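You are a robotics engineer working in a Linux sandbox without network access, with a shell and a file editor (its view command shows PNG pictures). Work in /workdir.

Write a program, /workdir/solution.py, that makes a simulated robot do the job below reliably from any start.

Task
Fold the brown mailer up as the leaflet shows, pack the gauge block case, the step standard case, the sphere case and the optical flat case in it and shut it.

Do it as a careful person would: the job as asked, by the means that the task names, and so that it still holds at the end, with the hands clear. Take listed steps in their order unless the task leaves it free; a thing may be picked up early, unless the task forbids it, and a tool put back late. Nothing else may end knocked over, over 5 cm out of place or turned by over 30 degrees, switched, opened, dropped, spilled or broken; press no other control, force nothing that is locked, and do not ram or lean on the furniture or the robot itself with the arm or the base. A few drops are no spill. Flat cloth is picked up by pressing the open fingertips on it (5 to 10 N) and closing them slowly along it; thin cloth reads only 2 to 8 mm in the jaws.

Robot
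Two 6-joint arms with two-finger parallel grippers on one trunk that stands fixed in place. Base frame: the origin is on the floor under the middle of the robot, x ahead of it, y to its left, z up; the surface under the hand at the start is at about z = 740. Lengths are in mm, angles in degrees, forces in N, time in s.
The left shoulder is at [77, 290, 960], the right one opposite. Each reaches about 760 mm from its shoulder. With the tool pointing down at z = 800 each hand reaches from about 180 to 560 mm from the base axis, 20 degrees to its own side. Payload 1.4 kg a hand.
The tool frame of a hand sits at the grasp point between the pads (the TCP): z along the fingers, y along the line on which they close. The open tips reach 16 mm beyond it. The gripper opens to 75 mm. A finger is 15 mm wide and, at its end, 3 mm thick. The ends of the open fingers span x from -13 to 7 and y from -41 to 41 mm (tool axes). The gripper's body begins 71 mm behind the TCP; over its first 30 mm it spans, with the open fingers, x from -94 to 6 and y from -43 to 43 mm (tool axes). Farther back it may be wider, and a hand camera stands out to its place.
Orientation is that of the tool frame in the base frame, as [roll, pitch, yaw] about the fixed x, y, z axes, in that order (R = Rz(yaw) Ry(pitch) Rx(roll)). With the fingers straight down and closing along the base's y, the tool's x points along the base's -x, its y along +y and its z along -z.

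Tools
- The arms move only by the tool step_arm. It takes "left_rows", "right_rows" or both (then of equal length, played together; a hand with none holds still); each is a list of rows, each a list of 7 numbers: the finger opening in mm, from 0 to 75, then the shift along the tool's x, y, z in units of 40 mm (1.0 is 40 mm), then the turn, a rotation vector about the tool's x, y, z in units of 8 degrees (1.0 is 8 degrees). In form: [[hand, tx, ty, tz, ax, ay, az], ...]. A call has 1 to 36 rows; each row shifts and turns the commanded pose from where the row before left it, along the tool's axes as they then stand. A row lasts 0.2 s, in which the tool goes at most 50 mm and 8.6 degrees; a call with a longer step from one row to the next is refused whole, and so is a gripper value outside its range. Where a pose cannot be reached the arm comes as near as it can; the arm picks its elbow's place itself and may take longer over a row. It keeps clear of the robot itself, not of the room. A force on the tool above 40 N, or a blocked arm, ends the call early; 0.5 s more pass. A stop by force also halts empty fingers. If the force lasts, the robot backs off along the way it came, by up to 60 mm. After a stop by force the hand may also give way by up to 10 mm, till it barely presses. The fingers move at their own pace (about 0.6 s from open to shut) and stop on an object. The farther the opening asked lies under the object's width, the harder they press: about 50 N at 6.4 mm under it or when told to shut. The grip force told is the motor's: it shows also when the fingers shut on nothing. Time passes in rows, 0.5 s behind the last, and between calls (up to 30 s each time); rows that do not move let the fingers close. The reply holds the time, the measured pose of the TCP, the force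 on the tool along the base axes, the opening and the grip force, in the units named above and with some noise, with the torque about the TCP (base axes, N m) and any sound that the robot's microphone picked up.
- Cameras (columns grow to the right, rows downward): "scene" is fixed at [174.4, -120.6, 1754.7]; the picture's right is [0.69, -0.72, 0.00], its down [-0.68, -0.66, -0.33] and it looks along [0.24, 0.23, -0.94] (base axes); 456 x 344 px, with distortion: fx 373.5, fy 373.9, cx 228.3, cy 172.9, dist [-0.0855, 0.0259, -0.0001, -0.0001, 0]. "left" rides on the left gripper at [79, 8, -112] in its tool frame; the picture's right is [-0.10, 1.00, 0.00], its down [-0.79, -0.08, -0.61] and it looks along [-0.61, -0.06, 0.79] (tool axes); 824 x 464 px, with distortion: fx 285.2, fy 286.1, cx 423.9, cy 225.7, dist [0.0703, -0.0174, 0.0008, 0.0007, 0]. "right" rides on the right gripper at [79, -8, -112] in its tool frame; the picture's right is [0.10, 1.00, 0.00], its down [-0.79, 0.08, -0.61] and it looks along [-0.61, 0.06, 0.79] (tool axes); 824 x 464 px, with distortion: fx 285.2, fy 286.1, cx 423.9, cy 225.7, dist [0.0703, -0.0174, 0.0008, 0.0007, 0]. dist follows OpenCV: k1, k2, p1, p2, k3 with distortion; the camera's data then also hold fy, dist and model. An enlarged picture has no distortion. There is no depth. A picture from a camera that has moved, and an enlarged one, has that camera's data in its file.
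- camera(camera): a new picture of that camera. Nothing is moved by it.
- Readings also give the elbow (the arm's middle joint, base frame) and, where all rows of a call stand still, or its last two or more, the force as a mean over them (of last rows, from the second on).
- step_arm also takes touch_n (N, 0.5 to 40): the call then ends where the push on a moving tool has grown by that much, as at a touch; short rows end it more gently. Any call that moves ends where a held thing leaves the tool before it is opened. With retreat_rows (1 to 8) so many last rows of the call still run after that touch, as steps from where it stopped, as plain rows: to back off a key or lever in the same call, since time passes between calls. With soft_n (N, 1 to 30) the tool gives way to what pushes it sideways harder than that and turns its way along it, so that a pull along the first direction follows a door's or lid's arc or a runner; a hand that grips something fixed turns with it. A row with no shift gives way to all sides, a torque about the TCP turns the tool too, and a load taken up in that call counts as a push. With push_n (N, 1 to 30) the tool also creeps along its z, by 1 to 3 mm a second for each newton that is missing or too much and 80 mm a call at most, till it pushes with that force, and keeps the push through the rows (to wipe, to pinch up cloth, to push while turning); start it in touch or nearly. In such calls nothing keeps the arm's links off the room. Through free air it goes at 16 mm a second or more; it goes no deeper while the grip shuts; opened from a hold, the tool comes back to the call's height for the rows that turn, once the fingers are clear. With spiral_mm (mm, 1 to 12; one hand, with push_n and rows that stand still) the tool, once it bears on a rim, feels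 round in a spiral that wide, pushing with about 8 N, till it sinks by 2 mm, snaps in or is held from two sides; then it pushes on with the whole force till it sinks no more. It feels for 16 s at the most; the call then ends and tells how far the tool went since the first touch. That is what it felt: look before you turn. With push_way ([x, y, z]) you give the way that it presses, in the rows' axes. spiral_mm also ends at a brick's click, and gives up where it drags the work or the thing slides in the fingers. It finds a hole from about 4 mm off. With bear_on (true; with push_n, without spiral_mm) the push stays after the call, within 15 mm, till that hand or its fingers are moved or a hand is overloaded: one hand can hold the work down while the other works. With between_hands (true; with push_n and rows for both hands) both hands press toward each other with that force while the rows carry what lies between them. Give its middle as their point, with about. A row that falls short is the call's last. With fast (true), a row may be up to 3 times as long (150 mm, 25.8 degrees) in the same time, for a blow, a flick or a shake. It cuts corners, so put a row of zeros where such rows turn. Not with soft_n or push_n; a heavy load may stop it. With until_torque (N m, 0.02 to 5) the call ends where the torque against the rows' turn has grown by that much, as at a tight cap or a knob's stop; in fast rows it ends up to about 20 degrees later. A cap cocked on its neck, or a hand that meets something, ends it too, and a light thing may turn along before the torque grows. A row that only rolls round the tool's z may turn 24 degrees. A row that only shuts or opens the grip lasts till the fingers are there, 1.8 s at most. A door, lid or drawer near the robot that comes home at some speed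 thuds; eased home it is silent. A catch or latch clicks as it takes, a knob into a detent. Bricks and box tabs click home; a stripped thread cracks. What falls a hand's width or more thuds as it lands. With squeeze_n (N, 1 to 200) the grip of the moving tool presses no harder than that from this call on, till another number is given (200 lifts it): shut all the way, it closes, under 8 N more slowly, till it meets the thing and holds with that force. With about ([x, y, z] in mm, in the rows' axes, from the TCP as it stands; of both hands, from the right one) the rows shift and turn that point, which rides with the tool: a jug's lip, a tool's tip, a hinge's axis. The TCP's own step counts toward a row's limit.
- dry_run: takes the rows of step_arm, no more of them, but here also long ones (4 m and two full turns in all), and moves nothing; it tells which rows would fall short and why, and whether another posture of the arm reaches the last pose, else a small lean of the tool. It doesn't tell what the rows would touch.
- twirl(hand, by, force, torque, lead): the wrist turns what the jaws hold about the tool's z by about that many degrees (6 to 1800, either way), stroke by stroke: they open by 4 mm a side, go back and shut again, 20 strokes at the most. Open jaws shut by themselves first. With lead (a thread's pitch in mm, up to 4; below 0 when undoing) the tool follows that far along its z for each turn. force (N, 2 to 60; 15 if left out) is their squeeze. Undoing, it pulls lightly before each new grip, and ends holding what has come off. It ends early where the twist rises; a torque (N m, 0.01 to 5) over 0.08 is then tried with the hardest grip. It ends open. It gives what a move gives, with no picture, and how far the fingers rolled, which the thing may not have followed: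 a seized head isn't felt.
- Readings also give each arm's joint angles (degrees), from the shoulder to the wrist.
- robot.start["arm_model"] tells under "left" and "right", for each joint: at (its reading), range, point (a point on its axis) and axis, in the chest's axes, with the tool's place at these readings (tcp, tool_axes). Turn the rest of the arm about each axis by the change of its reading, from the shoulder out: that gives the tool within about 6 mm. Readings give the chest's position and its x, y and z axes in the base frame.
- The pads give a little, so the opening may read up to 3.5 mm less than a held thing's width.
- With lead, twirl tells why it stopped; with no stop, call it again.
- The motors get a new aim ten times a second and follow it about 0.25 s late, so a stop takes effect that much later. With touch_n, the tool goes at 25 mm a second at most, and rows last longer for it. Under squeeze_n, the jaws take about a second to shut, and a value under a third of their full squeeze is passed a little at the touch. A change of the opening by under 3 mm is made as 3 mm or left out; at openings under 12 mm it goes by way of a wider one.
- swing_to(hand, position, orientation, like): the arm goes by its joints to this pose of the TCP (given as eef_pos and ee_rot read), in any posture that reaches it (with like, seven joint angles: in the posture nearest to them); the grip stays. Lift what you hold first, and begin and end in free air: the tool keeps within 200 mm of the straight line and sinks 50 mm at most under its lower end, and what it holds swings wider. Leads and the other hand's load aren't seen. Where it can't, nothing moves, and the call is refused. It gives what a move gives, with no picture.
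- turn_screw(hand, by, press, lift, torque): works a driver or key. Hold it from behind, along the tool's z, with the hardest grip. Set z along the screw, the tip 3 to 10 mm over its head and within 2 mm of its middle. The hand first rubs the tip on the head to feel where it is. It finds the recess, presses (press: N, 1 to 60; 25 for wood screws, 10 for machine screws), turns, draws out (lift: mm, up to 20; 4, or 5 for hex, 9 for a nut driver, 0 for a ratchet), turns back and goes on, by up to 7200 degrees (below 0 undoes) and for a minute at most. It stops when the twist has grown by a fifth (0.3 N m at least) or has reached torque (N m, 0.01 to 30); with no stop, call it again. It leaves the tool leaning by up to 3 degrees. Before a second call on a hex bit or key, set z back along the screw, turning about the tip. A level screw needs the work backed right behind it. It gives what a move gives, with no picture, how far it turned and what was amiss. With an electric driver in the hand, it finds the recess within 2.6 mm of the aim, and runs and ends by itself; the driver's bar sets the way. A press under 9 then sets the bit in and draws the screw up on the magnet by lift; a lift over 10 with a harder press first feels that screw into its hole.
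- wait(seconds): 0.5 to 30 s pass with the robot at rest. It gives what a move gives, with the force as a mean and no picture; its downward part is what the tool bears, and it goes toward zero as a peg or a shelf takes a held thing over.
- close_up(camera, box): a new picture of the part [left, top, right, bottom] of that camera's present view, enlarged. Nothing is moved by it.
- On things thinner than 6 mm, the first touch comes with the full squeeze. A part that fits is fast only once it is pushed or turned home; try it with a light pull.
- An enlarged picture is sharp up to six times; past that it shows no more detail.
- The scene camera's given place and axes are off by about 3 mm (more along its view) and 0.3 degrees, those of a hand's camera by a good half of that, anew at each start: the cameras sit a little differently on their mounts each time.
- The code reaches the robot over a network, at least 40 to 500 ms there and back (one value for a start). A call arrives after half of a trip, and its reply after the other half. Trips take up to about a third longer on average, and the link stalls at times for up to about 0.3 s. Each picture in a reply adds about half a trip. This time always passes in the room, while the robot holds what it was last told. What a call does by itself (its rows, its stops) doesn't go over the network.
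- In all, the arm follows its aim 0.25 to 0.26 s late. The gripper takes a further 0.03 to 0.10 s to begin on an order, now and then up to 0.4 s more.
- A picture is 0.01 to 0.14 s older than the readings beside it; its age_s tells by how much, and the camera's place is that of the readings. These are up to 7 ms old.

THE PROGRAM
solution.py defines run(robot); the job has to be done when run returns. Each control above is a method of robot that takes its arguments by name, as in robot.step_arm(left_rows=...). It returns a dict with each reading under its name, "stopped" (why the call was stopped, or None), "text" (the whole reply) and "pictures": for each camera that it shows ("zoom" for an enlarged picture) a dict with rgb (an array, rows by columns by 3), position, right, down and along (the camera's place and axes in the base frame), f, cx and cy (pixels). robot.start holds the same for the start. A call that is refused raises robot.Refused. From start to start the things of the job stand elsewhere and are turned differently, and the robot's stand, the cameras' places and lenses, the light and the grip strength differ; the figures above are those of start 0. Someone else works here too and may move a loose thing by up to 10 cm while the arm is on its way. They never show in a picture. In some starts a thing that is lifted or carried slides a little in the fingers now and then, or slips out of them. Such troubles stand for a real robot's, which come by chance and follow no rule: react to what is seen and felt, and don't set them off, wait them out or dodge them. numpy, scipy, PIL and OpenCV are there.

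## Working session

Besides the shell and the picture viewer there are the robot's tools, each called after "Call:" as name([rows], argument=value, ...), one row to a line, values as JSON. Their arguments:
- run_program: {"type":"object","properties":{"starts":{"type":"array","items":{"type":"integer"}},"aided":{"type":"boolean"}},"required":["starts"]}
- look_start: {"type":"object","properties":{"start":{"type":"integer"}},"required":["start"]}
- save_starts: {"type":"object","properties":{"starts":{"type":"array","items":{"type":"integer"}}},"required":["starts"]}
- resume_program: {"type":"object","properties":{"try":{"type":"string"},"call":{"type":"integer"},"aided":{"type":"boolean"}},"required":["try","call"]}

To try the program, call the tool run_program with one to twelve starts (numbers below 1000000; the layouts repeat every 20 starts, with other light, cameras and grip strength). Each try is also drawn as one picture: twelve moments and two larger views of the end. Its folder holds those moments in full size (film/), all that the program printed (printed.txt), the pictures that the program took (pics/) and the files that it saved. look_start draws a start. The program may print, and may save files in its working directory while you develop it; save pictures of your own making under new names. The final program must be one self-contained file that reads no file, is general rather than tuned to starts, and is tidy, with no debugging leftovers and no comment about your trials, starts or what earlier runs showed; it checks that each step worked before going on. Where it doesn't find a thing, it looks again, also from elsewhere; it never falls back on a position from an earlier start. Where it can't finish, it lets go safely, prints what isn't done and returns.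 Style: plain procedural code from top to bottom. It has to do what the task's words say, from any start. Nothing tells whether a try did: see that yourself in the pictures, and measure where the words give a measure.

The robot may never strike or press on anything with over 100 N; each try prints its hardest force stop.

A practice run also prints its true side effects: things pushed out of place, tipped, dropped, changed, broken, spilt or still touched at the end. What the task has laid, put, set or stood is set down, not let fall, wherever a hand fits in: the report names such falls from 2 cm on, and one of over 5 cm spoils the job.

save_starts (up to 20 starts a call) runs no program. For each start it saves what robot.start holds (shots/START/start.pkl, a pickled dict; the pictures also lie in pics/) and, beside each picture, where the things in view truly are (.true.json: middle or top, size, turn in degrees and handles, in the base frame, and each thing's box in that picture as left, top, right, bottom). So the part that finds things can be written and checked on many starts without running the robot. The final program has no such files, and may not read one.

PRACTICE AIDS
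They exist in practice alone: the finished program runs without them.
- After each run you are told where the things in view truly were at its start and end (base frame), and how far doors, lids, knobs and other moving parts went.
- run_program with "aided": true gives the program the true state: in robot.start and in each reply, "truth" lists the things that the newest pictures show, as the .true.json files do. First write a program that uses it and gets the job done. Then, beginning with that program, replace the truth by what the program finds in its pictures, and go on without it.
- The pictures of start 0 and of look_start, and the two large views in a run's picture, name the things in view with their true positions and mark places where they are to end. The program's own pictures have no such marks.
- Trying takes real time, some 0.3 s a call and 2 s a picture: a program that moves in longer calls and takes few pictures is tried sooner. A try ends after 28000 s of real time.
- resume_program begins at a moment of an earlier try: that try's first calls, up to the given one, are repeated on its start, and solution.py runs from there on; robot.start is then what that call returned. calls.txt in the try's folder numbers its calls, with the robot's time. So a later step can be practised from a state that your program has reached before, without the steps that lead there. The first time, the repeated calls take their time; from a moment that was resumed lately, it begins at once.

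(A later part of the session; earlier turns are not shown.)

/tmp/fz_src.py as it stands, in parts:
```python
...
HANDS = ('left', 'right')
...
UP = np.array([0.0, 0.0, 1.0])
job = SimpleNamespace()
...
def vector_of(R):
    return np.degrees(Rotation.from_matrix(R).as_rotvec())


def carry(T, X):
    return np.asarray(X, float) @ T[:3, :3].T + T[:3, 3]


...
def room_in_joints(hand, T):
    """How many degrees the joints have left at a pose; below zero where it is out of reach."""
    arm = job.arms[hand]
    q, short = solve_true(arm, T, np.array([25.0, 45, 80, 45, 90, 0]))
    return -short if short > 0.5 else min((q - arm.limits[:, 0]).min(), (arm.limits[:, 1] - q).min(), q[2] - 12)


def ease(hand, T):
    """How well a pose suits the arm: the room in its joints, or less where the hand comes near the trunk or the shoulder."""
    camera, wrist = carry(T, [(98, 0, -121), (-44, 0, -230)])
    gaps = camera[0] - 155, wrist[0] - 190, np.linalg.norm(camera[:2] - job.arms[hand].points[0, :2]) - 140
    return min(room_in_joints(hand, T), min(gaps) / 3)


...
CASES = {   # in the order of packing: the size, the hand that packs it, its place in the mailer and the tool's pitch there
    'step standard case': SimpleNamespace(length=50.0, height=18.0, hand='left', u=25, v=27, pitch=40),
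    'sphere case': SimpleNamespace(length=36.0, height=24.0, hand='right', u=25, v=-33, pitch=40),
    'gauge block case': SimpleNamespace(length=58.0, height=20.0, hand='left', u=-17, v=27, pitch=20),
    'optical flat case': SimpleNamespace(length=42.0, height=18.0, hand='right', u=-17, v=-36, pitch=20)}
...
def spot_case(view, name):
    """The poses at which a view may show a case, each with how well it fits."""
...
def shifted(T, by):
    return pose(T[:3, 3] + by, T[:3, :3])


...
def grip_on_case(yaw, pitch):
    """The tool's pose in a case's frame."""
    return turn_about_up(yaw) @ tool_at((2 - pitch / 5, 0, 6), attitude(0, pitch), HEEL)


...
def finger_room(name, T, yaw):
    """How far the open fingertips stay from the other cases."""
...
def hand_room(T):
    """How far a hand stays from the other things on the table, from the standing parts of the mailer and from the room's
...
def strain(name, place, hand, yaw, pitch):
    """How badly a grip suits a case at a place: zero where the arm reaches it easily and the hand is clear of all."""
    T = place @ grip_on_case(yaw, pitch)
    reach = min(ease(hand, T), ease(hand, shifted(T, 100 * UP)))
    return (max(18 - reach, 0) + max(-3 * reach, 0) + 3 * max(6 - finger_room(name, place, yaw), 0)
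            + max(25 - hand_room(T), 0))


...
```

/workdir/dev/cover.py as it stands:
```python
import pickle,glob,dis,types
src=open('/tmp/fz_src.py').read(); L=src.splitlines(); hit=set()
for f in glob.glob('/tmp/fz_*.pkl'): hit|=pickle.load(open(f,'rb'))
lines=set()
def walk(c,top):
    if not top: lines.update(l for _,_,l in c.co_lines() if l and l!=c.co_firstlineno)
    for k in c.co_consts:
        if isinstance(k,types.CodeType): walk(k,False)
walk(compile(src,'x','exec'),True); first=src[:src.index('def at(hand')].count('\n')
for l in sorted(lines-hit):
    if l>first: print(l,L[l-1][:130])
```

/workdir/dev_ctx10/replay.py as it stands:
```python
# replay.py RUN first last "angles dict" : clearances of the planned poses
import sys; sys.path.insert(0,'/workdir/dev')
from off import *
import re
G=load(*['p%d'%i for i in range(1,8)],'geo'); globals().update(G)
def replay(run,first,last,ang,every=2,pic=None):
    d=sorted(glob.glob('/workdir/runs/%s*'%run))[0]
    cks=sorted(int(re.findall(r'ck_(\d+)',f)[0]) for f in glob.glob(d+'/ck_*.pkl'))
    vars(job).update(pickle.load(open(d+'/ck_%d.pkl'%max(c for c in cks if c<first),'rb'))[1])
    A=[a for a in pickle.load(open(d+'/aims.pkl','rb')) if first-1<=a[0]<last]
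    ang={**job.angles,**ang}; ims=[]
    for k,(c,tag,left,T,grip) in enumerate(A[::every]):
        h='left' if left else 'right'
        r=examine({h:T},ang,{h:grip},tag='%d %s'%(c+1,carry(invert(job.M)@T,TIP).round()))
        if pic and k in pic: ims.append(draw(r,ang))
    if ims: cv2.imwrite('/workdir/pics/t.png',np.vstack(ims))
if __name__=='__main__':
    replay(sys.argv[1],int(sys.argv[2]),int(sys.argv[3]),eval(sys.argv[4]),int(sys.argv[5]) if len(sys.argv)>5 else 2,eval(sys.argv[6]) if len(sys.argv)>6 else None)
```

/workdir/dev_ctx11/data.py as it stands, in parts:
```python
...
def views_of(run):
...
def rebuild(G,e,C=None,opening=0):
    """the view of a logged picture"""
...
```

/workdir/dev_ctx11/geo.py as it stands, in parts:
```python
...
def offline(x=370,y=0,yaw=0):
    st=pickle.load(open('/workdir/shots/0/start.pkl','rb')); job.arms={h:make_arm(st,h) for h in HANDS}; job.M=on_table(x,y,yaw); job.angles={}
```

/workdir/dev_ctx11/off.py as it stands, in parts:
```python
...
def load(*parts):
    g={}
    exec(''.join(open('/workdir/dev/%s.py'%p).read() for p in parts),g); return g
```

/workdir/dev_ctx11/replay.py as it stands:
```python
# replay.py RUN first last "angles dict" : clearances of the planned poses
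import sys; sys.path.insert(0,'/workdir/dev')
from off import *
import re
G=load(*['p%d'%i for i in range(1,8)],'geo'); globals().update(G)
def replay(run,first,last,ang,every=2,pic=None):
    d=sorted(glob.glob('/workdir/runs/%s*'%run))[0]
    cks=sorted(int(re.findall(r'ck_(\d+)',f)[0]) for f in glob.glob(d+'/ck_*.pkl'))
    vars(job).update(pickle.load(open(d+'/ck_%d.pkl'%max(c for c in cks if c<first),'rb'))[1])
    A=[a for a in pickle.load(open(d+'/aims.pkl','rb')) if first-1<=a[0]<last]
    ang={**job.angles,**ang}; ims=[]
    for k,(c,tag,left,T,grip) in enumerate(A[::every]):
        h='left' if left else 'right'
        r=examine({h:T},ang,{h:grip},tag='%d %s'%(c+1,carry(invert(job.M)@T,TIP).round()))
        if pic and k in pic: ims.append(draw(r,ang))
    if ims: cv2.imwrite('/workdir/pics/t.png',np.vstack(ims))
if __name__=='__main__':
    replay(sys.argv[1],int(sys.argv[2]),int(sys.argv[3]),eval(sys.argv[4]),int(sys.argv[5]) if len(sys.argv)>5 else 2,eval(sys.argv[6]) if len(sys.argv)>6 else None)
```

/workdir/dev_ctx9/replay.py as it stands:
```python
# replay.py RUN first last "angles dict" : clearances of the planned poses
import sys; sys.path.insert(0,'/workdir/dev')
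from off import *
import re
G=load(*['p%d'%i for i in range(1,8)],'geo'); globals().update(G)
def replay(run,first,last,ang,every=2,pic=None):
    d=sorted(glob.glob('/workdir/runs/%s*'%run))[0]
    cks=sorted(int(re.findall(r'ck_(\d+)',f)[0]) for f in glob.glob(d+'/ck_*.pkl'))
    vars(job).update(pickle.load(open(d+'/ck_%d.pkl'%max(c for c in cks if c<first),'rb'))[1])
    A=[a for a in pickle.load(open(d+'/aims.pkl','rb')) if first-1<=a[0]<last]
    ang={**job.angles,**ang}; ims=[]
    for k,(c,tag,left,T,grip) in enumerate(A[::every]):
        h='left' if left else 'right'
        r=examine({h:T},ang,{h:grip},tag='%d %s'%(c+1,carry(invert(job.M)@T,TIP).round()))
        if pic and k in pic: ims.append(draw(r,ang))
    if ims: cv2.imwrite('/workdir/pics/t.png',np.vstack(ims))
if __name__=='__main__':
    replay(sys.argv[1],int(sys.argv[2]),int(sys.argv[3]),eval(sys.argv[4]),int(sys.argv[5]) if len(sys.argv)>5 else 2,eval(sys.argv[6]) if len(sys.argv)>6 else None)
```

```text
truly, at the start (base frame, mm): brown mailer middle [403.0, 18.0, 741.0], turned -92.0 degrees; gauge block case middle [297.0, 298.0, 750.0], turned -86.0 degrees; brown mailer inside top [407.0, 18.0, 743.0], turned -92.0 degrees; step standard case middle [411.0, 315.0, 749.0], turned 153.0 degrees; sphere case middle [566.0, -237.0, 752.0], turned 96.0 degrees; optical flat case middle [372.0, -298.0, 749.0], turned -82.0 degrees; brown mailer right front ear middle [317.0, -87.0, 741.0], turned to -0.0 degrees (shut 90.0, open 0.0); brown mailer right wall top middle [397.0, -132.0, 741.0], turned to 0.0 degrees (shut 90.0, open 0.0); brown mailer right inner wall middle [395.0, -163.0, 741.0], turned to 0.0 degrees (shut 90.0, open 0.0); brown mailer right outer wall middle [398.0, -99.0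, 741.0], turned to -0.0 degrees (shut 90.0, open 0.0); brown mailer left front ear middle [326.0, 130.0, 741.0], turned to -0.0 degrees (shut 90.0, open 0.0); brown mailer left outer wall middle [408.0, 136.0, 741.0], turned to -0.0 degrees (shut 90.0, open 0.0); brown mailer left wall top middle [410.0, 168.0, 741.0], turned to 0.0 degrees (shut 90.0, open 0.0); brown mailer front wall middle [321.0, 22.0, 741.0], turned to 0.0 degrees (shut 90.0, open 0.0); brown mailer left inner wall middle [411.0, 200.0, 741.0], turned to 0.0 degrees (shut 90.0, open 0.0); brown mailer right back ear middle [480.0, -94.0, 741.0], turned to 0.0 degrees (shut 90.0, open 0.0)
truly, at the end (base frame, mm): brown mailer left wall top middle [420.0, 81.0, 799.0], turned to 92.0 degrees (shut 90.0, open 0.0); brown mailer right wall top middle [420.0, -89.0, 800.0], turned to 82.9 degrees (shut 90.0, open 0.0); brown mailer left outer wall middle [420.0, 84.0, 771.0], turned to 89.5 degrees (shut 90.0, open 0.0); brown mailer left lid wing middle [421.0, 73.0, 776.0], turned to 89.0 degrees (shut 90.0, open 0.0); brown mailer left inner wall middle [420.0, 77.0, 771.0], turned to 87.3 degrees (shut 90.0, open 0.0); brown mailer right outer wall middle [420.0, -93.0, 771.0], turned to 89.6 degrees (shut 90.0, open 0.0); brown mailer right inner wall middle [420.0, -86.0, 772.0], turned to 96.8 degrees (shut 90.0, open 0.0); brown mailer right lid wing middle [420.0, -80.0, 776.0], turned to 93.9 degrees (shut 90.0, open 0.0); brown mailer lid middle [420.0, -4.0, 797.0], turned to 91.2 degrees (shut 90.0, open 0.0); brown mailer front wall middle [366.0, -4.0, 770.0], turned to 89.2 degrees (shut 90.0, open 0.0); brown mailer tuck flap middle [369.0, -4.0, 770.0], turned to 88.4 degrees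 (shut 90.0, open 0.0); blue lens middle [365.0, -420.0, 750.0], turned -90.0 degrees; brown mailer back wall middle [473.0, -4.0, 771.0], turned to 91.2 degrees (shut 90.0, open 0.0); red stop ring middle [445.0, -420.0, 750.0], turned -90.0 degrees; probe hood middle [535.0, -420.0, 772.0], turned -90.0 degrees; leaflet middle [796.0, 60.0, 873.0], turned -90.0 degrees
truly, parts that move: brown mailer right front ear turns from 90 (shut) to 0 (open) degrees: -0 at the start, -5.8 to 153.1 on the way, 89.5 at the end; brown mailer right wall top turns from 90 (shut) to 0 (open) degrees: 0 at the start, -0.3 to 106.5 on the way, 82.9 at the end; brown mailer right inner wall turns from 90 (shut) to 0 (open) degrees: 0 at the start, -10.1 to 111.1 on the way, 96.8 at the end; brown mailer right outer wall turns from 90 (shut) to 0 (open) degrees: -0 at the start, -0.1 to 91 on the way, 89.6 at the end; brown mailer left front ear turns from 90 (shut) to 0 (open) degrees: -0 at the start, -8.4 to 145.6 on the way, 89.5 at the end; brown mailer left outer wall turns from 90 (shut) to 0 (open) degrees: -0 at the start, -0 to 90.4 on the way, 89.5 at the end; brown mailer left wall top turns from 90 (shut) to 0 (open) degrees: 0 at the start, -0.3 to 104.2 on the way, 92 at the end; brown mailer front wall turns from 90 (shut) to 0 (open) degrees: 0 at the start, 0 to 137.8 on the way, 89.2 at the end
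 STOPPED 515 stopped in row 5 (left hand): the held thing left the tool; the commanded pose is now the measured one
DONE 0@0 1@52 2@123 3@222 4@267 5@344 6@395 7@473 8@532 9@561 10@588 11@615 12@641 13@717 14@743

start 22: the program ran to its end; ended at 1500 s after 842 calls; force stops 0; side effects: none; picture: runs/082_start22/film.png
truly, at the start (base frame, mm): brown mailer middle [463.0, 101.0, 741.0], turned -83.0 degrees; gauge block case middle [345.0, 267.0, 750.0], turned 139.0 degrees; brown mailer inside top [467.0, 101.0, 743.0], turned -83.0 degrees; step standard case middle [524.0, 384.0, 749.0], turned 92.0 degrees; sphere case middle [443.0, -165.0, 752.0], turned 70.0 degrees; optical flat case middle [645.0, -184.0, 749.0], turned 129.0 degrees; brown mailer left front ear middle [368.0, 198.0, 741.0], turned to -0.0 degrees (shut 90.0, open 0.0); brown mailer left outer wall middle [448.0, 217.0, 741.0], turned to -0.0 degrees (shut 90.0, open 0.0); brown mailer left wall top middle [444.0, 250.0, 741.0], turned to 0.0 degrees (shut 90.0, open 0.0); brown mailer front wall middle [381.0, 91.0, 741.0], turned to 0.0 degrees (shut 90.0, open 0.0); brown mailer left inner wall middle [440.0, 281.0, 741.0], turned to 0.0 degrees (shut 90.0, open 0.0); blue lens middle [415.0, -420.0, 750.0], turned -90.0 degrees; scratched gold lens middle [395.0, -500.0, 750.0], turned -90.0 degrees; brown mailer left back ear middle [530.0, 219.0, 741.0], turned to 0.0 degrees (shut 90.0, open 0.0); brown mailer back wall middle [545.0, 111.0, 741.0], turned to -0.0 degrees (shut 90.0, open 0.0); brown mailer right front ear middle [395.0, -17.0, 741.0], turned to -0.0 degrees (shut 90.0, open 0.0)
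truly, at the end (base frame, mm): brown mailer left wall top middle [415.0, 88.0, 800.0], turned to 85.3 degrees (shut 90.0, open 0.0); brown mailer right wall top middle [412.0, -83.0, 800.0], turned to 82.5 degrees (shut 90.0, open 0.0); brown mailer left outer wall middle [415.0, 91.0, 771.0], turned to 89.5 degrees (shut 90.0, open 0.0); brown mailer left lid wing middle [415.0, 79.0, 776.0], turned to 92.4 degrees (shut 90.0, open 0.0); brown mailer left inner wall middle [415.0, 84.0, 772.0], turned to 94.0 degrees (shut 90.0, open 0.0); brown mailer right outer wall middle [412.0, -86.0, 771.0], turned to 89.6 degrees (shut 90.0, open 0.0); brown mailer right lid wing middle [413.0, -75.0, 776.0], turned to 88.9 degrees (shut 90.0, open 0.0); brown mailer right inner wall middle [412.0, -79.0, 772.0], turned to 96.7 degrees (shut 90.0, open 0.0); brown mailer lid middle [414.0, 3.0, 797.0], turned to 91.3 degrees (shut 90.0, open 0.0); brown mailer front wall middle [359.0, 3.0, 770.0], turned to 89.2 degrees (shut 90.0, open 0.0); brown mailer tuck flap middle [362.0, 3.0, 769.0], turned to 88.3 degrees (shut 90.0, open 0.0); brown mailer back wall middle [467.0, 2.0, 771.0], turned to 91.2 degrees (shut 90.0, open 0.0); blue lens middle [415.0, -420.0, 750.0], turned -90.0 degrees; red stop ring middle [495.0, -420.0, 750.0], turned -90.0 degrees; probe hood middle [585.0, -420.0, 772.0], turned -90.0 degrees; scratched gold lens middle [395.0, -500.0, 750.0], turned -90.0 degrees
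truly, parts that move: brown mailer left front ear turns from 90 (shut) to 0 (open) degrees: -0 at the start, -10.1 to 149 on the way, 89.5 at the end; brown mailer left outer wall turns from 90 (shut) to 0 (open) degrees: -0 at the start, -0 to 90.4 on the way, 89.5 at the end; brown mailer left wall top turns from 90 (shut) to 0 (open) degrees: 0 at the start, -0.3 to 104.3 on the way, 85.3 at the end; brown mailer front wall turns from 90 (shut) to 0 (open) degrees: 0 at the start, 0 to 138.7 on the way, 89.2 at the end; brown mailer left inner wall turns from 90 (shut) to 0 (open) degrees: 0 at the start, -8.6 to 110.1 on the way, 94 at the end; brown mailer left back ear turns from 90 (shut) to 0 (open) degrees: 0 at the start, -10.4 to 151.4 on the way, 89.5 at the end; brown mailer back wall turns from 90 (shut) to 0 (open) degrees: -0 at the start, -0 to 139.6 on the way, 91.2 at the end; brown mailer right front ear turns from 90 (shut) to 0 (open) degrees: -0 at the start, -8 to 149.5 on the way, 89.5 at the end
 STOPPED 223 stopped in row 2 (right hand): the held thing left the tool; the commanded pose is now the measured one
 STOPPED 502 stopped in row 2 (right hand): the held thing left the tool; the commanded pose is now the measured one
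 STOPPED 556 stopped in row 3 (left hand): the held thing left the tool; the commanded pose is now the measured one
 STOPPED 632 stopped in row 9 (left hand): the held thing left the tool; the commanded pose is now the measured one
DONE 0@0 1@46 2@180 3@257 4@302 5@382 6@443 7@519 8@573 9@596 10@620 11@695 12@718 13@776 14@803

start 24: the program ran to its end; ended at 1025 s after 484 calls; force stops 0; side effects: none; picture: runs/082_start24/film.png
truly, at the start (base frame, mm): brown mailer middle [409.0, 10.0, 741.0], turned -88.0 degrees; gauge block case middle [371.0, 354.0, 750.0], turned 110.0 degrees; brown mailer inside top [413.0, 10.0, 743.0], turned -88.0 degrees; step standard case middle [445.0, 391.0, 749.0], turned 45.0 degrees; sphere case middle [321.0, -342.0, 752.0], turned 1.0 degrees; optical flat case middle [535.0, -208.0, 749.0], turned -69.0 degrees; scratched gold lens middle [345.0, -500.0, 750.0], turned -90.0 degrees; blue lens middle [365.0, -420.0, 750.0], turned -90.0 degrees; red stop ring middle [445.0, -420.0, 750.0], turned -90.0 degrees; brown mailer left front ear middle [323.0, 115.0, 741.0], turned to -0.0 degrees (shut 90.0, open 0.0); probe hood middle [535.0, -420.0, 772.0], turned -90.0 degrees; brown mailer left outer wall middle [404.0, 127.0, 741.0], turned to -0.0 degrees (shut 90.0, open 0.0); brown mailer left wall top middle [403.0, 160.0, 741.0], turned to 0.0 degrees (shut 90.0, open 0.0); brown mailer left inner wall middle [401.0, 191.0, 741.0], turned to 0.0 degrees (shut 90.0, open 0.0); brown mailer front wall middle [326.0, 6.0, 741.0], turned to 0.0 degrees (shut 90.0, open 0.0); brown mailer left back ear middle [486.0, 122.0, 741.0], turned to 0.0 degrees (shut 90.0, open 0.0)
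truly, at the end (base frame, mm): brown mailer middle [444.0, -59.0, 741.0], turned -87.0 degrees; gauge block case middle [538.0, 287.0, 750.0], turned 89.0 degrees; brown mailer inside top [448.0, -59.0, 743.0], turned -87.0 degrees; step standard case middle [541.0, 207.0, 749.0], turned -90.0 degrees; sphere case middle [555.0, -278.0, 752.0], turned 90.0 degrees; optical flat case middle [609.0, -226.0, 749.0], turned -91.0 degrees; brown mailer left lid wing middle [527.0, 43.0, 847.0], turned to -1.1 degrees (shut 90.0, open 0.0); brown mailer right lid wing middle [537.0, -153.0, 847.0], turned to -0.0 degrees (shut 90.0, open 0.0); brown mailer left inner wall middle [435.0, 122.0, 742.0], turned to 0.0 degrees (shut 90.0, open 0.0); brown mailer right inner wall middle [454.0, -241.0, 742.0], turned to 0.2 degrees (shut 90.0, open 0.0); brown mailer right wall top middle [452.0, -209.0, 742.0], turned to -0.2 degrees (shut 90.0, open 0.0); brown mailer left wall top middle [436.0, 90.0, 742.0], turned to -0.0 degrees (shut 90.0, open 0.0); brown mailer right outer wall middle [451.0, -177.0, 742.0], turned to 0.0 degrees (shut 90.0, open 0.0); brown mailer left back ear middle [501.0, 52.0, 768.0], turned to 0.9 degrees (shut 90.0, open 0.0); brown mailer right front ear middle [369.0, -172.0, 742.0], turned to 0.3 degrees (shut 90.0, open 0.0); brown mailer right back ear middle [513.0, -164.0, 768.0], turned to -0.8 degrees (shut 90.0, open 0.0)
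truly, parts that move: brown mailer left front ear turns from 90 (shut) to 0 (open) degrees: -0 at the start, -0 to 86.6 on the way, 48.6 at the end; brown mailer left outer wall turns from 90 (shut) to 0 (open) degrees: -0 at the start, -0.1 to 1 on the way, 0 at the end; brown mailer left wall top turns from 90 (shut) to 0 (open) degrees: 0 at the start, -0.1 to 0 on the way, -0 at the end; brown mailer left inner wall turns from 90 (shut) to 0 (open) degrees: 0 at the start, 0 to 0.2 on the way, 0 at the end; brown mailer front wall turns from 90 (shut) to 0 (open) degrees: 0 at the start, 0 to 0.5 on the way, 0 at the end; brown mailer left back ear turns from 90 (shut) to 0 (open) degrees: 0 at the start, -10.6 to 55.9 on the way, 0.9 at the end; brown mailer right inner wall turns from 90 (shut) to 0 (open) degrees: 0 at the start, 0 to 0.3 on the way, 0.2 at the end; brown mailer right wall top turns from 90 (shut) to 0 (open) degrees: 0 at the start, -0.2 to 0.1 on the way, -0.2 at the end
FAILED 484 the front wall does not stand 0@0 1@52 2@132 3@222 4@266

start 25: the program ran to its end; ended at 1442 s after 801 calls; force stops 0; side effects: none; picture: runs/082_start25/film.png
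truly, at the start (base frame, mm): brown mailer middle [375.0, 67.0, 741.0], turned -94.0 degrees; gauge block case middle [394.0, 355.0, 750.0], turned -175.0 degrees; brown mailer inside top [379.0, 67.0, 743.0], turned -94.0 degrees; step standard case middle [292.0, 260.0, 749.0], turned -97.0 degrees; sphere case middle [601.0, -185.0, 752.0], turned 36.0 degrees; optical flat case middle [516.0, -161.0, 749.0], turned 13.0 degrees; scratched gold lens middle [345.0, -500.0, 750.0], turned -90.0 degrees; blue lens middle [365.0, -420.0, 750.0], turned -90.0 degrees; red stop ring middle [445.0, -420.0, 750.0], turned -90.0 degrees; probe hood middle [535.0, -420.0, 772.0], turned -90.0 degrees; brown mailer left front ear middle [302.0, 182.0, 741.0], turned to -0.0 degrees (shut 90.0, open 0.0); brown mailer front wall middle [293.0, 73.0, 741.0], turned to 0.0 degrees (shut 90.0, open 0.0); brown mailer left outer wall middle [384.0, 184.0, 741.0], turned to -0.0 degrees (shut 90.0, open 0.0); brown mailer left wall top middle [386.0, 217.0, 741.0], turned to 0.0 degrees (shut 90.0, open 0.0); brown mailer left inner wall middle [389.0, 248.0, 741.0], turned to 0.0 degrees (shut 90.0, open 0.0); brown mailer left back ear middle [465.0, 169.0, 741.0], turned to 0.0 degrees (shut 90.0, open 0.0)
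truly, at the end (base frame, mm): brown mailer left wall top middle [411.0, 65.0, 800.0], turned to 85.5 degrees (shut 90.0, open 0.0); brown mailer right wall top middle [410.0, -106.0, 800.0], turned to 81.1 degrees (shut 90.0, open 0.0); brown mailer left outer wall middle [411.0, 68.0, 771.0], turned to 89.5 degrees (shut 90.0, open 0.0); brown mailer right outer wall middle [410.0, -109.0, 771.0], turned to 89.6 degrees (shut 90.0, open 0.0); brown mailer left lid wing middle [412.0, 57.0, 776.0], turned to 88.9 degrees (shut 90.0, open 0.0); brown mailer left inner wall middle [411.0, 61.0, 772.0], turned to 93.8 degrees (shut 90.0, open 0.0); brown mailer right inner wall middle [410.0, -102.0, 772.0], turned to 98.1 degrees (shut 90.0, open 0.0); brown mailer right lid wing middle [411.0, -97.0, 776.0], turned to 92.4 degrees (shut 90.0, open 0.0); brown mailer lid middle [411.0, -21.0, 797.0], turned to 91.2 degrees (shut 90.0, open 0.0); blue lens middle [365.0, -420.0, 750.0], turned -90.0 degrees; red stop ring middle [445.0, -420.0, 750.0], turned -90.0 degrees; brown mailer front wall middle [356.0, -20.0, 770.0], turned to 89.2 degrees (shut 90.0, open 0.0); brown mailer tuck flap middle [359.0, -20.0, 770.0], turned to 88.4 degrees (shut 90.0, open 0.0); brown mailer back wall middle [464.0, -21.0, 771.0], turned to 91.2 degrees (shut 90.0, open 0.0); probe hood middle [535.0, -420.0, 772.0], turned -90.0 degrees
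truly, parts that move: brown mailer left front ear turns from 90 (shut) to 0 (open) degrees: -0 at the start, -9.1 to 150.3 on the way, 89.5 at the end; brown mailer front wall turns from 90 (shut) to 0 (open) degrees: 0 at the start, 0 to 138.1 on the way, 89.2 at the end; brown mailer left outer wall turns from 90 (shut) to 0 (open) degrees: -0 at the start, -0 to 90.4 on the way, 89.5 at the end; brown mailer left wall top turns from 90 (shut) to 0 (open) degrees: 0 at the start, -0.2 to 106.3 on the way, 85.5 at the end; brown mailer left inner wall turns from 90 (shut) to 0 (open) degrees: 0 at the start, -2.5 to 104.8 on the way, 93.8 at the end; brown mailer left back ear turns from 90 (shut) to 0 (open) degrees: 0 at the start, -10.7 to 150.8 on the way, 89.5 at the end; brown mailer right inner wall turns from 90 (shut) to 0 (open) degrees: 0 at the start, -3.7 to 111 on the way, 98.1 at the end; brown mailer right wall top turns from 90 (shut) to 0 (open) degrees: 0 at the start, -0.3 to 102.8 on the way, 81.1 at the end
 STOPPED 738 stopped in row 2 (right hand): the held thing left the tool; the commanded pose is now the measured one
 STOPPED 776 stopped in row 4 (left hand): the held thing left the tool; the commanded pose is now the measured one
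DONE 0@0 1@50 2@172 3@249 4@289 5@361 6@409 7@476 8@531 9@557 10@587 11@614 12@639 13@698 14@755
```

```bash
cd /workdir; cat /tmp/fz1.txt | tail -30; python3 dev/cover.py | wc -l; awk '/===== 2/{f=1} f' runs/082_start12/log.txt | grep -v "view_table\|find_case" | cut -c1-200 | head -60
```

```text
tries 111
34
===== 2 making room call 136
#146 pick_case l(-42,389,98) e(1,1,2) F(0,0,-1) o74.9 g0 
#147 CASE step s pick_case [282.5 365.6 740. ] 56 tilt 0 q 0.73 ([277.0, 364.0, 749.0], 235.0, 0)
NOTE 148 left hand out of reach, approached as far as the arm can : row 2 (row 2: the arm would meet the robot's body; short by 17.0 mm and 1.0 degrees)
NOTE 149 left hand out of reach, approached as far as the arm can : row 1 (row 1: the arm would meet the robot's body; short by 39.0 mm and 1.0 degrees)
#149 pick_case l(-43,389,68) e(-1,0,37) F(-1,-1,0) o68.0 g0 
NOTE 150 left hand out of reach, approached as far as the arm can : row 1 (row 1: the arm would meet the robot's body; short by 45.0 mm and 1.0 degrees)
NOTE 151 left hand out of reach, approached as far as the arm can : row 1 (row 1: the arm would meet the robot's body; short by 24.0 mm and 0.0 degrees)
NOTE 152 left hand out of reach, approached as far as the arm can : row 1 (row 1: the arm would meet the robot's body; short by 25.0 mm and 0.0 degrees)
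NOTE 153 left hand out of reach, approached as far as the arm can : row 1 (row 1: the arm would meet the robot's body; short by 24.0 mm and 0.0 degrees)
NOTE 154 left hand out of reach, approached as far as the arm can : row 1 (row 1: the arm would meet the robot's body; short by 24.0 mm and 0.0 degrees)
NOTE 155 left hand out of reach, approached as far as the arm can : row 1 (row 1: the arm would meet the robot's body; short by 25.0 mm and 0.0 degrees)
NOTE 156 left hand out of reach, approached as far as the arm can : row 1 (row 1: the arm would meet the robot's body; short by 25.0 mm and 0.0 degrees)
NOTE 157 left hand out of reach, approached as far as the arm can : row 1 (row 1: the arm would meet the robot's body; short by 25.0 mm and 0.0 degrees)
NOTE 158 left hand out of reach, approached as far as the arm can : row 1 (row 1: the arm would meet the robot's body; short by 24.0 mm and 0.0 degrees)
NOTE 159 left hand out of reach, approached as far as the arm can : row 1 (row 1: the arm would meet the robot's body; short by 25.0 mm and 0.0 degrees)
NOTE 160 left hand out of reach, approached as far as the arm can : row 1 (row 1: the arm would meet the robot's body; short by 24.0 mm and 0.0 degrees)
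NOTE 161 left hand out of reach, approached as far as the arm can : row 1 (row 1: the arm would meet the robot's body; short by 24.0 mm and 0.0 degrees)
NOTE 162 left hand out of reach, approached as far as the arm can : row 1 (row 1: the arm would meet the robot's body; short by 24.0 mm and 0.0 degrees)
NOTE 163 left hand out of reach, approached as far as the arm can : row 1 (row 1: the arm would meet the robot's body; short by 25.0 mm and 0.0 degrees)
NOTE 164 left hand out of reach, approached as far as the arm can : row 1 (row 1: the arm would meet the robot's body; short by 24.0 mm and 0.0 degrees)
NOTE 165 left hand out of reach, approached as far as the arm can : row 1 (row 1: the arm would meet the robot's body; short by 24.0 mm and 0.0 degrees)
#165 pick_case l(-43,389,68) e(-2,0,62) F(1,-0,-0) o68.0 g0 
#166 pick_case grip l 0.0 
#167 pick_case grip l 68.0 
NOTE 168 left hand out of reach, approached as far as the arm can : row 1 (row 1: the arm would meet the robot's body; short by 32.0 mm and 1.0 degrees)
#169 pick_case l(-44,389,178) e(-1,1,2) F(-1,-0,1) o68.0 g0 
#180 pick_case l(-43,388,95) e(-2,0,-1) F(1,-1,1) o74.5 g0 
#181 CASE step s pick_case [282.3 364.4 740. ] 56 tilt 0 q 0.73 ([277.0, 364.0, 749.0], 235.0, 0)
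NOTE 182 left hand out of reach, approached as far as the arm can : row 2 (row 2: the arm would meet the robot's body; short by 17.0 mm and 0.0 degrees)
NOTE 183 left hand out of reach, approached as far as the arm can : row 1 (row 1: the arm would meet the robot's body; short by 38.0 mm and 1.0 degrees)
#183 pick_case l(-42,388,67) e(-0,1,36) F(-1,-0,-1) o67.7 g0 
NOTE 184 left hand out of reach, approached as far as the arm can : row 1 (row 1: the arm would meet the robot's body; short by 43.0 mm and 1.0 degrees)
NOTE 185 left hand out of reach, approached as far as the arm can : row 1 (row 1: the arm would meet the robot's body; short by 47.0 mm and 1.0 degrees)
NOTE 186 left hand out of reach, approached as far as the arm can : row 1 (row 1: the arm would meet the robot's body; short by 27.0 mm and 0.0 degrees)
NOTE 187 left hand out of reach, approached as far as the arm can : row 1 (row 1: the arm would meet the robot's body; short by 26.0 mm and 0.0 degrees)
NOTE 188 left hand out of reach, approached as far as the arm can : row 1 (row 1: the arm would meet the robot's body; short by 27.0 mm and 0.0 degrees)
NOTE 189 left hand out of reach, approached as far as the arm can : row 1 (row 1: the arm would meet the robot's body; short by 26.0 mm and 0.0 degrees)
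NOTE 190 left hand out of reach, approached as far as the arm can : row 1 (row 1: the arm would meet the robot's body; short by 27.0 mm and 0.0 degrees)
NOTE 191 left hand out of reach, approached as far as the arm can : row 1 (row 1: the arm would meet the robot's body; short by 26.0 mm and 0.0 degrees)
NOTE 192 left hand out of reach, approached as far as the arm can : row 1 (row 1: the arm would meet the robot's body; short by 27.0 mm and 0.0 degrees)
NOTE 193 left hand out of reach, approached as far as the arm can : row 1 (row 1: the arm would meet the robot's body; short by 26.0 mm and 0.0 degrees)
NOTE 194 left hand out of reach, approached as far as the arm can : row 1 (row 1: the arm would meet the robot's body; short by 26.0 mm and 0.0 degrees)
NOTE 195 left hand out of reach, approached as far as the arm can : row 1 (row 1: the arm would meet the robot's body; short by 26.0 mm and 0.0 degrees)
NOTE 196 left hand out of reach, approached as far as the arm can : row 1 (row 1: the arm would meet the robot's body; short by 27.0 mm and 0.0 degrees)
NOTE 197 left hand out of reach, approached as far as the arm can : row 1 (row 1: the arm would meet the robot's body; short by 26.0 mm and 0.0 degrees)
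NOTE 198 left hand out of reach, approached as far as the arm can : row 1 (row 1: the arm would meet the robot's body; short by 26.0 mm and 0.0 degrees)
NOTE 199 left hand out of reach, approached as far as the arm can : row 1 (row 1: the arm would meet the robot's body; short by 27.0 mm and 0.0 degrees)
#199 pick_case l(-43,388,67) e(-1,1,61) F(0,0,-1) o67.7 g0 
#200 pick_case grip l 0.0 
#201 pick_case grip l 68.4 
NOTE 202 left hand out of reach, approached as far as the arm can : row 1 (row 1: the arm would meet the robot's body; short by 31.0 mm and 1.0 degrees)
NOTE 203 left hand out of reach, approached as far as the arm can : row 1 (row 1: the arm would meet the robot's body; short by 5.0 mm and 1.0 degrees)
#204 pick_case l(-42,388,177) e(-1,0,1) F(1,-1,1) o68.4 g0 
#215 pick_case l(-42,390,96) e(-0,2,-0) F(1,0,-0) o74.9 g0 
#216 CASE step s pick_case [282.7 365.4 740. ] 56 tilt 0 q 0.74 ([277.0, 364.0, 749.0], 235.0, 0)
NOTE 217 left hand out of reach, approached as far as the arm can : row 2 (row 2: the arm would meet the robot's body; short by 17.0 mm and 1.0 degrees)
NOTE 218 left hand out of reach, approached as far as the arm can : row 1 (row 1: the arm would meet the robot's body; short by 39.0 mm and 1.0 degrees)
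#218 pick_case l(-42,391,68) e(-1,2,37) F(1,0,-0) o68.0 g0 
NOTE 219 left hand out of reach, approached as far as the arm can : row 1 (row 1: the arm would meet the robot's body; short by 44.0 mm and 1.0 degrees)
```

```bash
cd /workdir; cat > /tmp/s12.py <<'EOF'
import sys; sys.path.insert(0,'/workdir/dev')
from replay import *
from data import views_of,rebuild
run=sys.argv[1]; ck=int(sys.argv[2]); name=[n for n in CASES if n.startswith(sys.argv[3])][0]
offline(); vars(job).update(pickle.load(open('runs/%s/ck_%d.pkl'%(run,ck),'rb'))[1])
T=job.cases[name]; print(T[:2,3],vector_of(T[:3,:3]))
for hand in HANDS:
  for yaw in (0,90,180,270):
    for pitch in (-12,0,12,25,38):
        P=T@grip_on_case(yaw,pitch); r=room_in_joints(hand,P)
        if r>-20: print(hand,yaw,pitch,'strain %.0f room %.0f %.0f ease %.0f hand %.0f fingers %.0f'%(strain(name,T,hand,yaw,pitch),r,room_in_joints(hand,shifted(P,100*UP)),ease(hand,P),hand_room(P),finger_room(name,T,yaw)),carry(P,(98,0,-121)).round())
EOF
python3 /tmp/s12.py 082_start12 136 st; awk '/===== 2/{f=1} f' runs/082_start3/log.txt | cut -c1-200 | grep -v "put_case\|carry_case" | head -70
```

```text
[283.15304575 364.66485557] [ 0.   0.  55.5]
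left 0 -12 strain 212 room 50 31 ease 17 hand -186 fingers 191 [250. 317. 899.]
left 0 0 strain 128 room 39 40 ease 11 hand -95 fingers 191 [232. 290. 883.]
left 0 12 strain 81 room 28 39 ease 6 hand -44 fingers 191 [215. 266. 861.]
left 0 25 strain 29 room 18 30 ease 4 hand 10 fingers 191 [201. 245. 831.]
left 0 38 strain 15 room 10 23 ease 3 hand 35 fingers 191 [191. 230. 797.]
left 90 -12 strain 157 room 16 18 ease 3 hand -117 fingers 210 [331. 332. 899.]
left 90 0 strain 95 room 7 7 ease 7 hand -59 fingers 210 [358. 313. 883.]
left 90 12 strain 90 room -5 -6 ease -5 hand -24 fingers 210 [382. 297. 861.]
left 180 -12 strain 69 room -12 -12 ease -12 hand 22 fingers 191 [316. 413. 899.]
left 270 -12 strain 0 room 48 32 ease 20 hand 32 fingers 215 [235. 398. 899.]
left 270 0 strain 11 room 38 40 ease 16 hand 16 fingers 215 [208. 416. 883.]
left 270 12 strain 40 room 28 39 ease 10 hand -6 fingers 215 [184. 433. 861.]
left 270 25 strain 84 room 20 32 ease 3 hand -44 fingers 215 [164. 447. 831.]
left 270 38 strain 149 room 14 26 ease -2 hand -97 fingers 215 [149. 457. 797.]
===== 2 making room call 184
#185 view_table l(-53,263,228) e(0,1,-1) F(1,-2,0) o0.0 g40 r(-72,-217,230) e(-1,1,1) F(1,-0,-1) o0.0 g42 
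#188 view_table l(65,367,227) e(0,1,-2) F(1,-0,1) o0.0 g40 r(38,-332,228) e(1,1,0) F(-2,0,-0) o0.0 g42 
#191 view_table l(130,206,227) e(0,1,-2) F(1,-0,1) o0.0 g40 r(115,-174,229) e(-1,1,1) F(1,1,1) o0.0 g43 
#194 pick_case l(333,402,98) e(2,-0,2) F(3,1,-1) o75.0 g0 
#195 CASE gauge  pick_case [665.7 393.7 740. ] 74 tilt 0 q 0.77 ([659.0, 395.0, 750.0], 74.0, 0)
#196 pick_case l(328,400,31) e(-0,-2,0) F(-1,-0,-0) o54.1 g0 
#200 pick_case l(329,402,8) e(1,-1,2) F(1,0,-0) o54.1 g0 
#202 pick_case grip l 35.6 
#218 pick_case r(253,-209,95) e(-1,4,-1) F(-3,-0,1) o75.0 g0 
#219 CASE optica pick_case [ 611.  -218.4  740. ] -180 tilt 0 q 0.86 ([597.0, -219.0, 749.0], 0.0, 0)
#220 pick_case r(255,-211,179) e(0,3,3) F(4,0,1) o75.0 g0 
#221 view_table l(-48,260,229) e(1,-1,0) F(0,-1,1) o0.0 g42 r(-73,-217,229) e(-2,2,-0) F(1,0,1) o0.0 g42 
#224 view_table l(70,365,231) e(0,-2,2) F(-1,1,0) o0.0 g42 r(37,-329,230) e(-1,3,2) F(0,0,0) o0.0 g42 
#227 view_table l(134,201,233) e(-1,-3,4) F(1,-0,0) o0.0 g41 r(113,-172,231) e(-3,3,2) F(-0,1,-0) o0.0 g42 
#230 find_case l(-2,345,236) e(0,-3,2) F(-2,1,-1) o0.0 g42 
#232 find_case l(-35,319,230) e(0,-2,1) F(1,-1,0) o0.0 g42 
#233 find_case r(-32,-308,235) e(-1,3,2) F(0,0,0) o0.0 g42 
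#235 find_case r(-65,-277,229) e(-2,1,0) F(0,-0,0) o0.0 g43 
#236 find_case l(125,231,238) e(0,-4,4) F(1,-0,1) o0.0 g42 
#238 find_case l(-35,317,231) e(1,-4,2) F(-2,1,-1) o0.0 g42 
#239 find_case r(101,-203,236) e(-2,2,3) F(1,0,1) o0.0 g43 
#241 find_case r(-62,-276,230) e(1,2,1) F(-0,1,-1) o0.0 g43 
#242 find_case l(-9,138,236) e(1,-3,2) F(1,-1,1) o0.0 g41 
#244 find_case l(-34,318,233) e(1,-3,4) F(1,0,-1) o0.0 g42 
#245 find_case r(-24,-98,235) e(-1,1,2) F(0,-0,1) o0.0 g42 
#247 find_case r(-63,-277,231) e(0,1,2) F(1,-1,1) o0.0 g42 
#248 find_case l(-76,307,236) e(0,-3,2) F(0,0,-0) o0.0 g42 
#250 find_case l(-35,318,231) e(0,-3,2) F(-1,-0,-1) o0.0 g42 
#251 find_case r(-99,-268,234) e(-1,2,0) F(-0,1,0) o0.0 g43 
#253 find_case r(-64,-278,230) e(-1,1,1) F(2,-1,1) o0.0 g42 
```

```bash
cd /workdir; cat > /tmp/s3.py <<'EOF'
import sys; sys.path.insert(0,'/workdir/dev')
from replay import *
from data import views_of,rebuild
L=views_of('082_start3'); offline()
for e in L:
    if e['count'] in (219,222): print(e['count'],{n:(T[:2,3].round(),vector_of(T[:3,:3])[2].round()) for n,T in e['cases'].items()})
for e in L:
    if 185<e['count']<195 or 221<e['count']<230:
        job.tints=e['tints']; v=rebuild(G,e)
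        print(e['count'],e['camera'],[(T[:2,3].round().tolist(),vector_of(T[:3,:3])[2].round(),round(q,2)) for T,q in spot_case(v,'optical flat case') if q>0.2])
EOF
python3 /tmp/s3.py; grep -n "optica\|op(" runs/082_start3/log.txt | cut -c1-200; grep CALIB runs/082_start3/log.txt
```

```text
219 {'step standard case': (array([418., 420.]), np.float64(-6.0)), 'sphere case': (array([ 551., -222.]), np.float64(9.0)), 'gauge block case': (array([540., 215.]), np.float64(0.0)), 'optical flat case': (array([ 613., -222.]), np.float64(98.0))}
222 {'step standard case': (array([418., 420.]), np.float64(-6.0)), 'sphere case': (array([ 551., -222.]), np.float64(9.0)), 'gauge block case': (array([540., 215.]), np.float64(0.0)), 'optical flat case': (array([ 613., -222.]), np.float64(98.0))}
186 left [([420.0, 421.0], np.float64(129.0), 0.31), ([608.0, -222.0], np.float64(6.0), np.float64(0.58))]
187 right [([522.0, -470.0], np.float64(103.0), np.float64(0.47))]
189 left [([423.0, 425.0], np.float64(135.0), 0.35)]
190 right [([404.0, -449.0], np.float64(45.0), 0.33), ([521.0, -472.0], np.float64(91.0), 0.43), ([610.0, -216.0], np.float64(6.0), np.float64(0.79)), ([611.0, -215.0], np.float64(2.0), 0.79)]
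192 left [([613.0, -222.0], np.float64(98.0), np.float64(0.82)), ([608.0, -227.0], np.float64(10.0), 0.76), ([678.0, 398.0], np.float64(119.0), 0.43)]
193 right [([519.0, -476.0], np.float64(92.0), 0.4), ([610.0, -218.0], np.float64(-177.0), 0.81), ([628.0, -398.0], np.float64(117.0), 0.26), ([610.0, -218.0], np.float64(3.0), 0.82)]
222 left [([419.0, 425.0], np.float64(135.0), 0.3), ([607.0, -221.0], np.float64(6.0), np.float64(0.52))]
223 right [([522.0, -472.0], np.float64(102.0), np.float64(0.5)), ([548.0, 237.0], np.float64(144.0), 0.41)]
225 left [([423.0, 424.0], np.float64(126.0), 0.36), ([548.0, 215.0], np.float64(54.0), 0.38)]
226 right [([406.0, -448.0], np.float64(46.0), 0.32), ([521.0, -472.0], np.float64(94.0), 0.45), ([610.0, -216.0], np.float64(6.0), 0.78), ([612.0, -215.0], np.float64(4.0), 0.78)]
228 left [([540.0, 221.0], np.float64(3.0), 0.42), ([611.0, -221.0], np.float64(1.0), np.float64(0.82)), ([608.0, -225.0], np.float64(9.0), 0.78)]
229 right [([519.0, -477.0], np.float64(89.0), 0.34), ([609.0, -219.0], np.float64(0.0), 0.83), ([543.0, 236.0], np.float64(159.0), 0.39), ([629.0, -398.0], np.float64(-12.0), 0.25), ([609.0, -219.0], np.float64(2.0), 0.83)]
2:#1 find_blank l(299,299,969) e(-1,-1,0) F(0,1,-0) o0.0 g43 r(300,-301,969) e(-0,-1,-0) F(0,0,0) o0.0 g42 M(445,115,1,-6) ga(659,395,10,74) op(415,-254,9,-26) sp(526,-109,12,-88) st(413,425,9,-9)
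29:#85 CASE optica pick_case [ 426.5 -255.1  740. ] -27 tilt 0 q 0.84 ([415.0, -254.0, 749.0], -26.0, 0)
32:#91 pick_case grip r 41.2 op(415,-252,9,-26)
33:#92 carry_case r(12,-370,44) e(-1,1,-0) F(0,0,1) o41.9 g1 op(415,-252,45,-26)
34:#93 carry_case r(191,-314,44) e(0,0,1) F(0,1,-0) o40.9 g32 op(597,-216,43,0)
35:#94 CASE optica put_case [ 613.5 -219.6  767.9] -0 tilt 0 q 0.24 ([597.0, -216.0, 783.0], 0.0, 0)
37:#96 put_case r(190,-313,18) e(-0,1,1) F(1,-1,-1) o40.9 g32 op(597,-216,17,0)
38:#97 put_case r(191,-313,10) e(0,1,3) F(-1,0,-3) o40.9 g32 op(596,-216,9,1)
40:#99 put_case grip r 49.9 op(597,-219,9,0)
100:#219 CASE optica pick_case [ 611.  -218.4  740. ] -180 tilt 0 q 0.86 ([597.0, -219.0, 749.0], 0.0, 0)
CALIB [0.4 0.9 0.9 0.3 1.2 0.7 0.6 0.3 0.6 1.5 0.6 1. ] e [ -0.   -0.3  -0.   -0.3   1.   -2.3   1.3   0.2  -0.7  -0.3  -0.1   0.5 -10.4   6.8  -1.1   0.3   0.7   0.2] seat [1.9 0.8]
CALIB [ 1.1  1.5  0.7 23.6  1.2  0.2  0.5  1.9  1.9] e [ -0.8  -1.9   0.1   3.2  -0.1   1.5  -2.4   0.7   1.6  -0.3  -0.5   0.2 -20.5  -3.1   2.3  -0.5   0.6  -0.5] seat [ 0.2 -0.9]
CALIB [0.4 1.1 0.5 0.8 0.4 0.5 0.5 1.5] e [ -0.9  -0.8   0.8   2.6  -0.8   1.4  -2.3  -0.1   1.9  -0.1  -0.4   0.4 -22.5  -2.7   0.9  -0.1   1.   -0.5] seat [ 0.2 -0.9]
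CALIB [0.6 0.5 0.8 0.4 1.5 0.8 0.5 1.2 0.4 1.3] e [-0.  -0.6 -0.1 -0.1  0.9 -2.4  0.2  0.2  0.3 -0.4  0.1  0.5 -8.6  6.5  0.1  0.4  0.7  0.1] seat [1.7 0.5]
CALIB [1.  0.8 1.  1.2 0.9 0.7 0.7 0.9 0.3 1.7] e [ -0.9  -0.6   0.8   2.6  -0.7   1.6  -1.7   1.3   0.5  -0.   -0.3   0.2 -22.5  -3.5  -0.   -0.3   1.3  -0.5] seat [-0.8  0.5]
```

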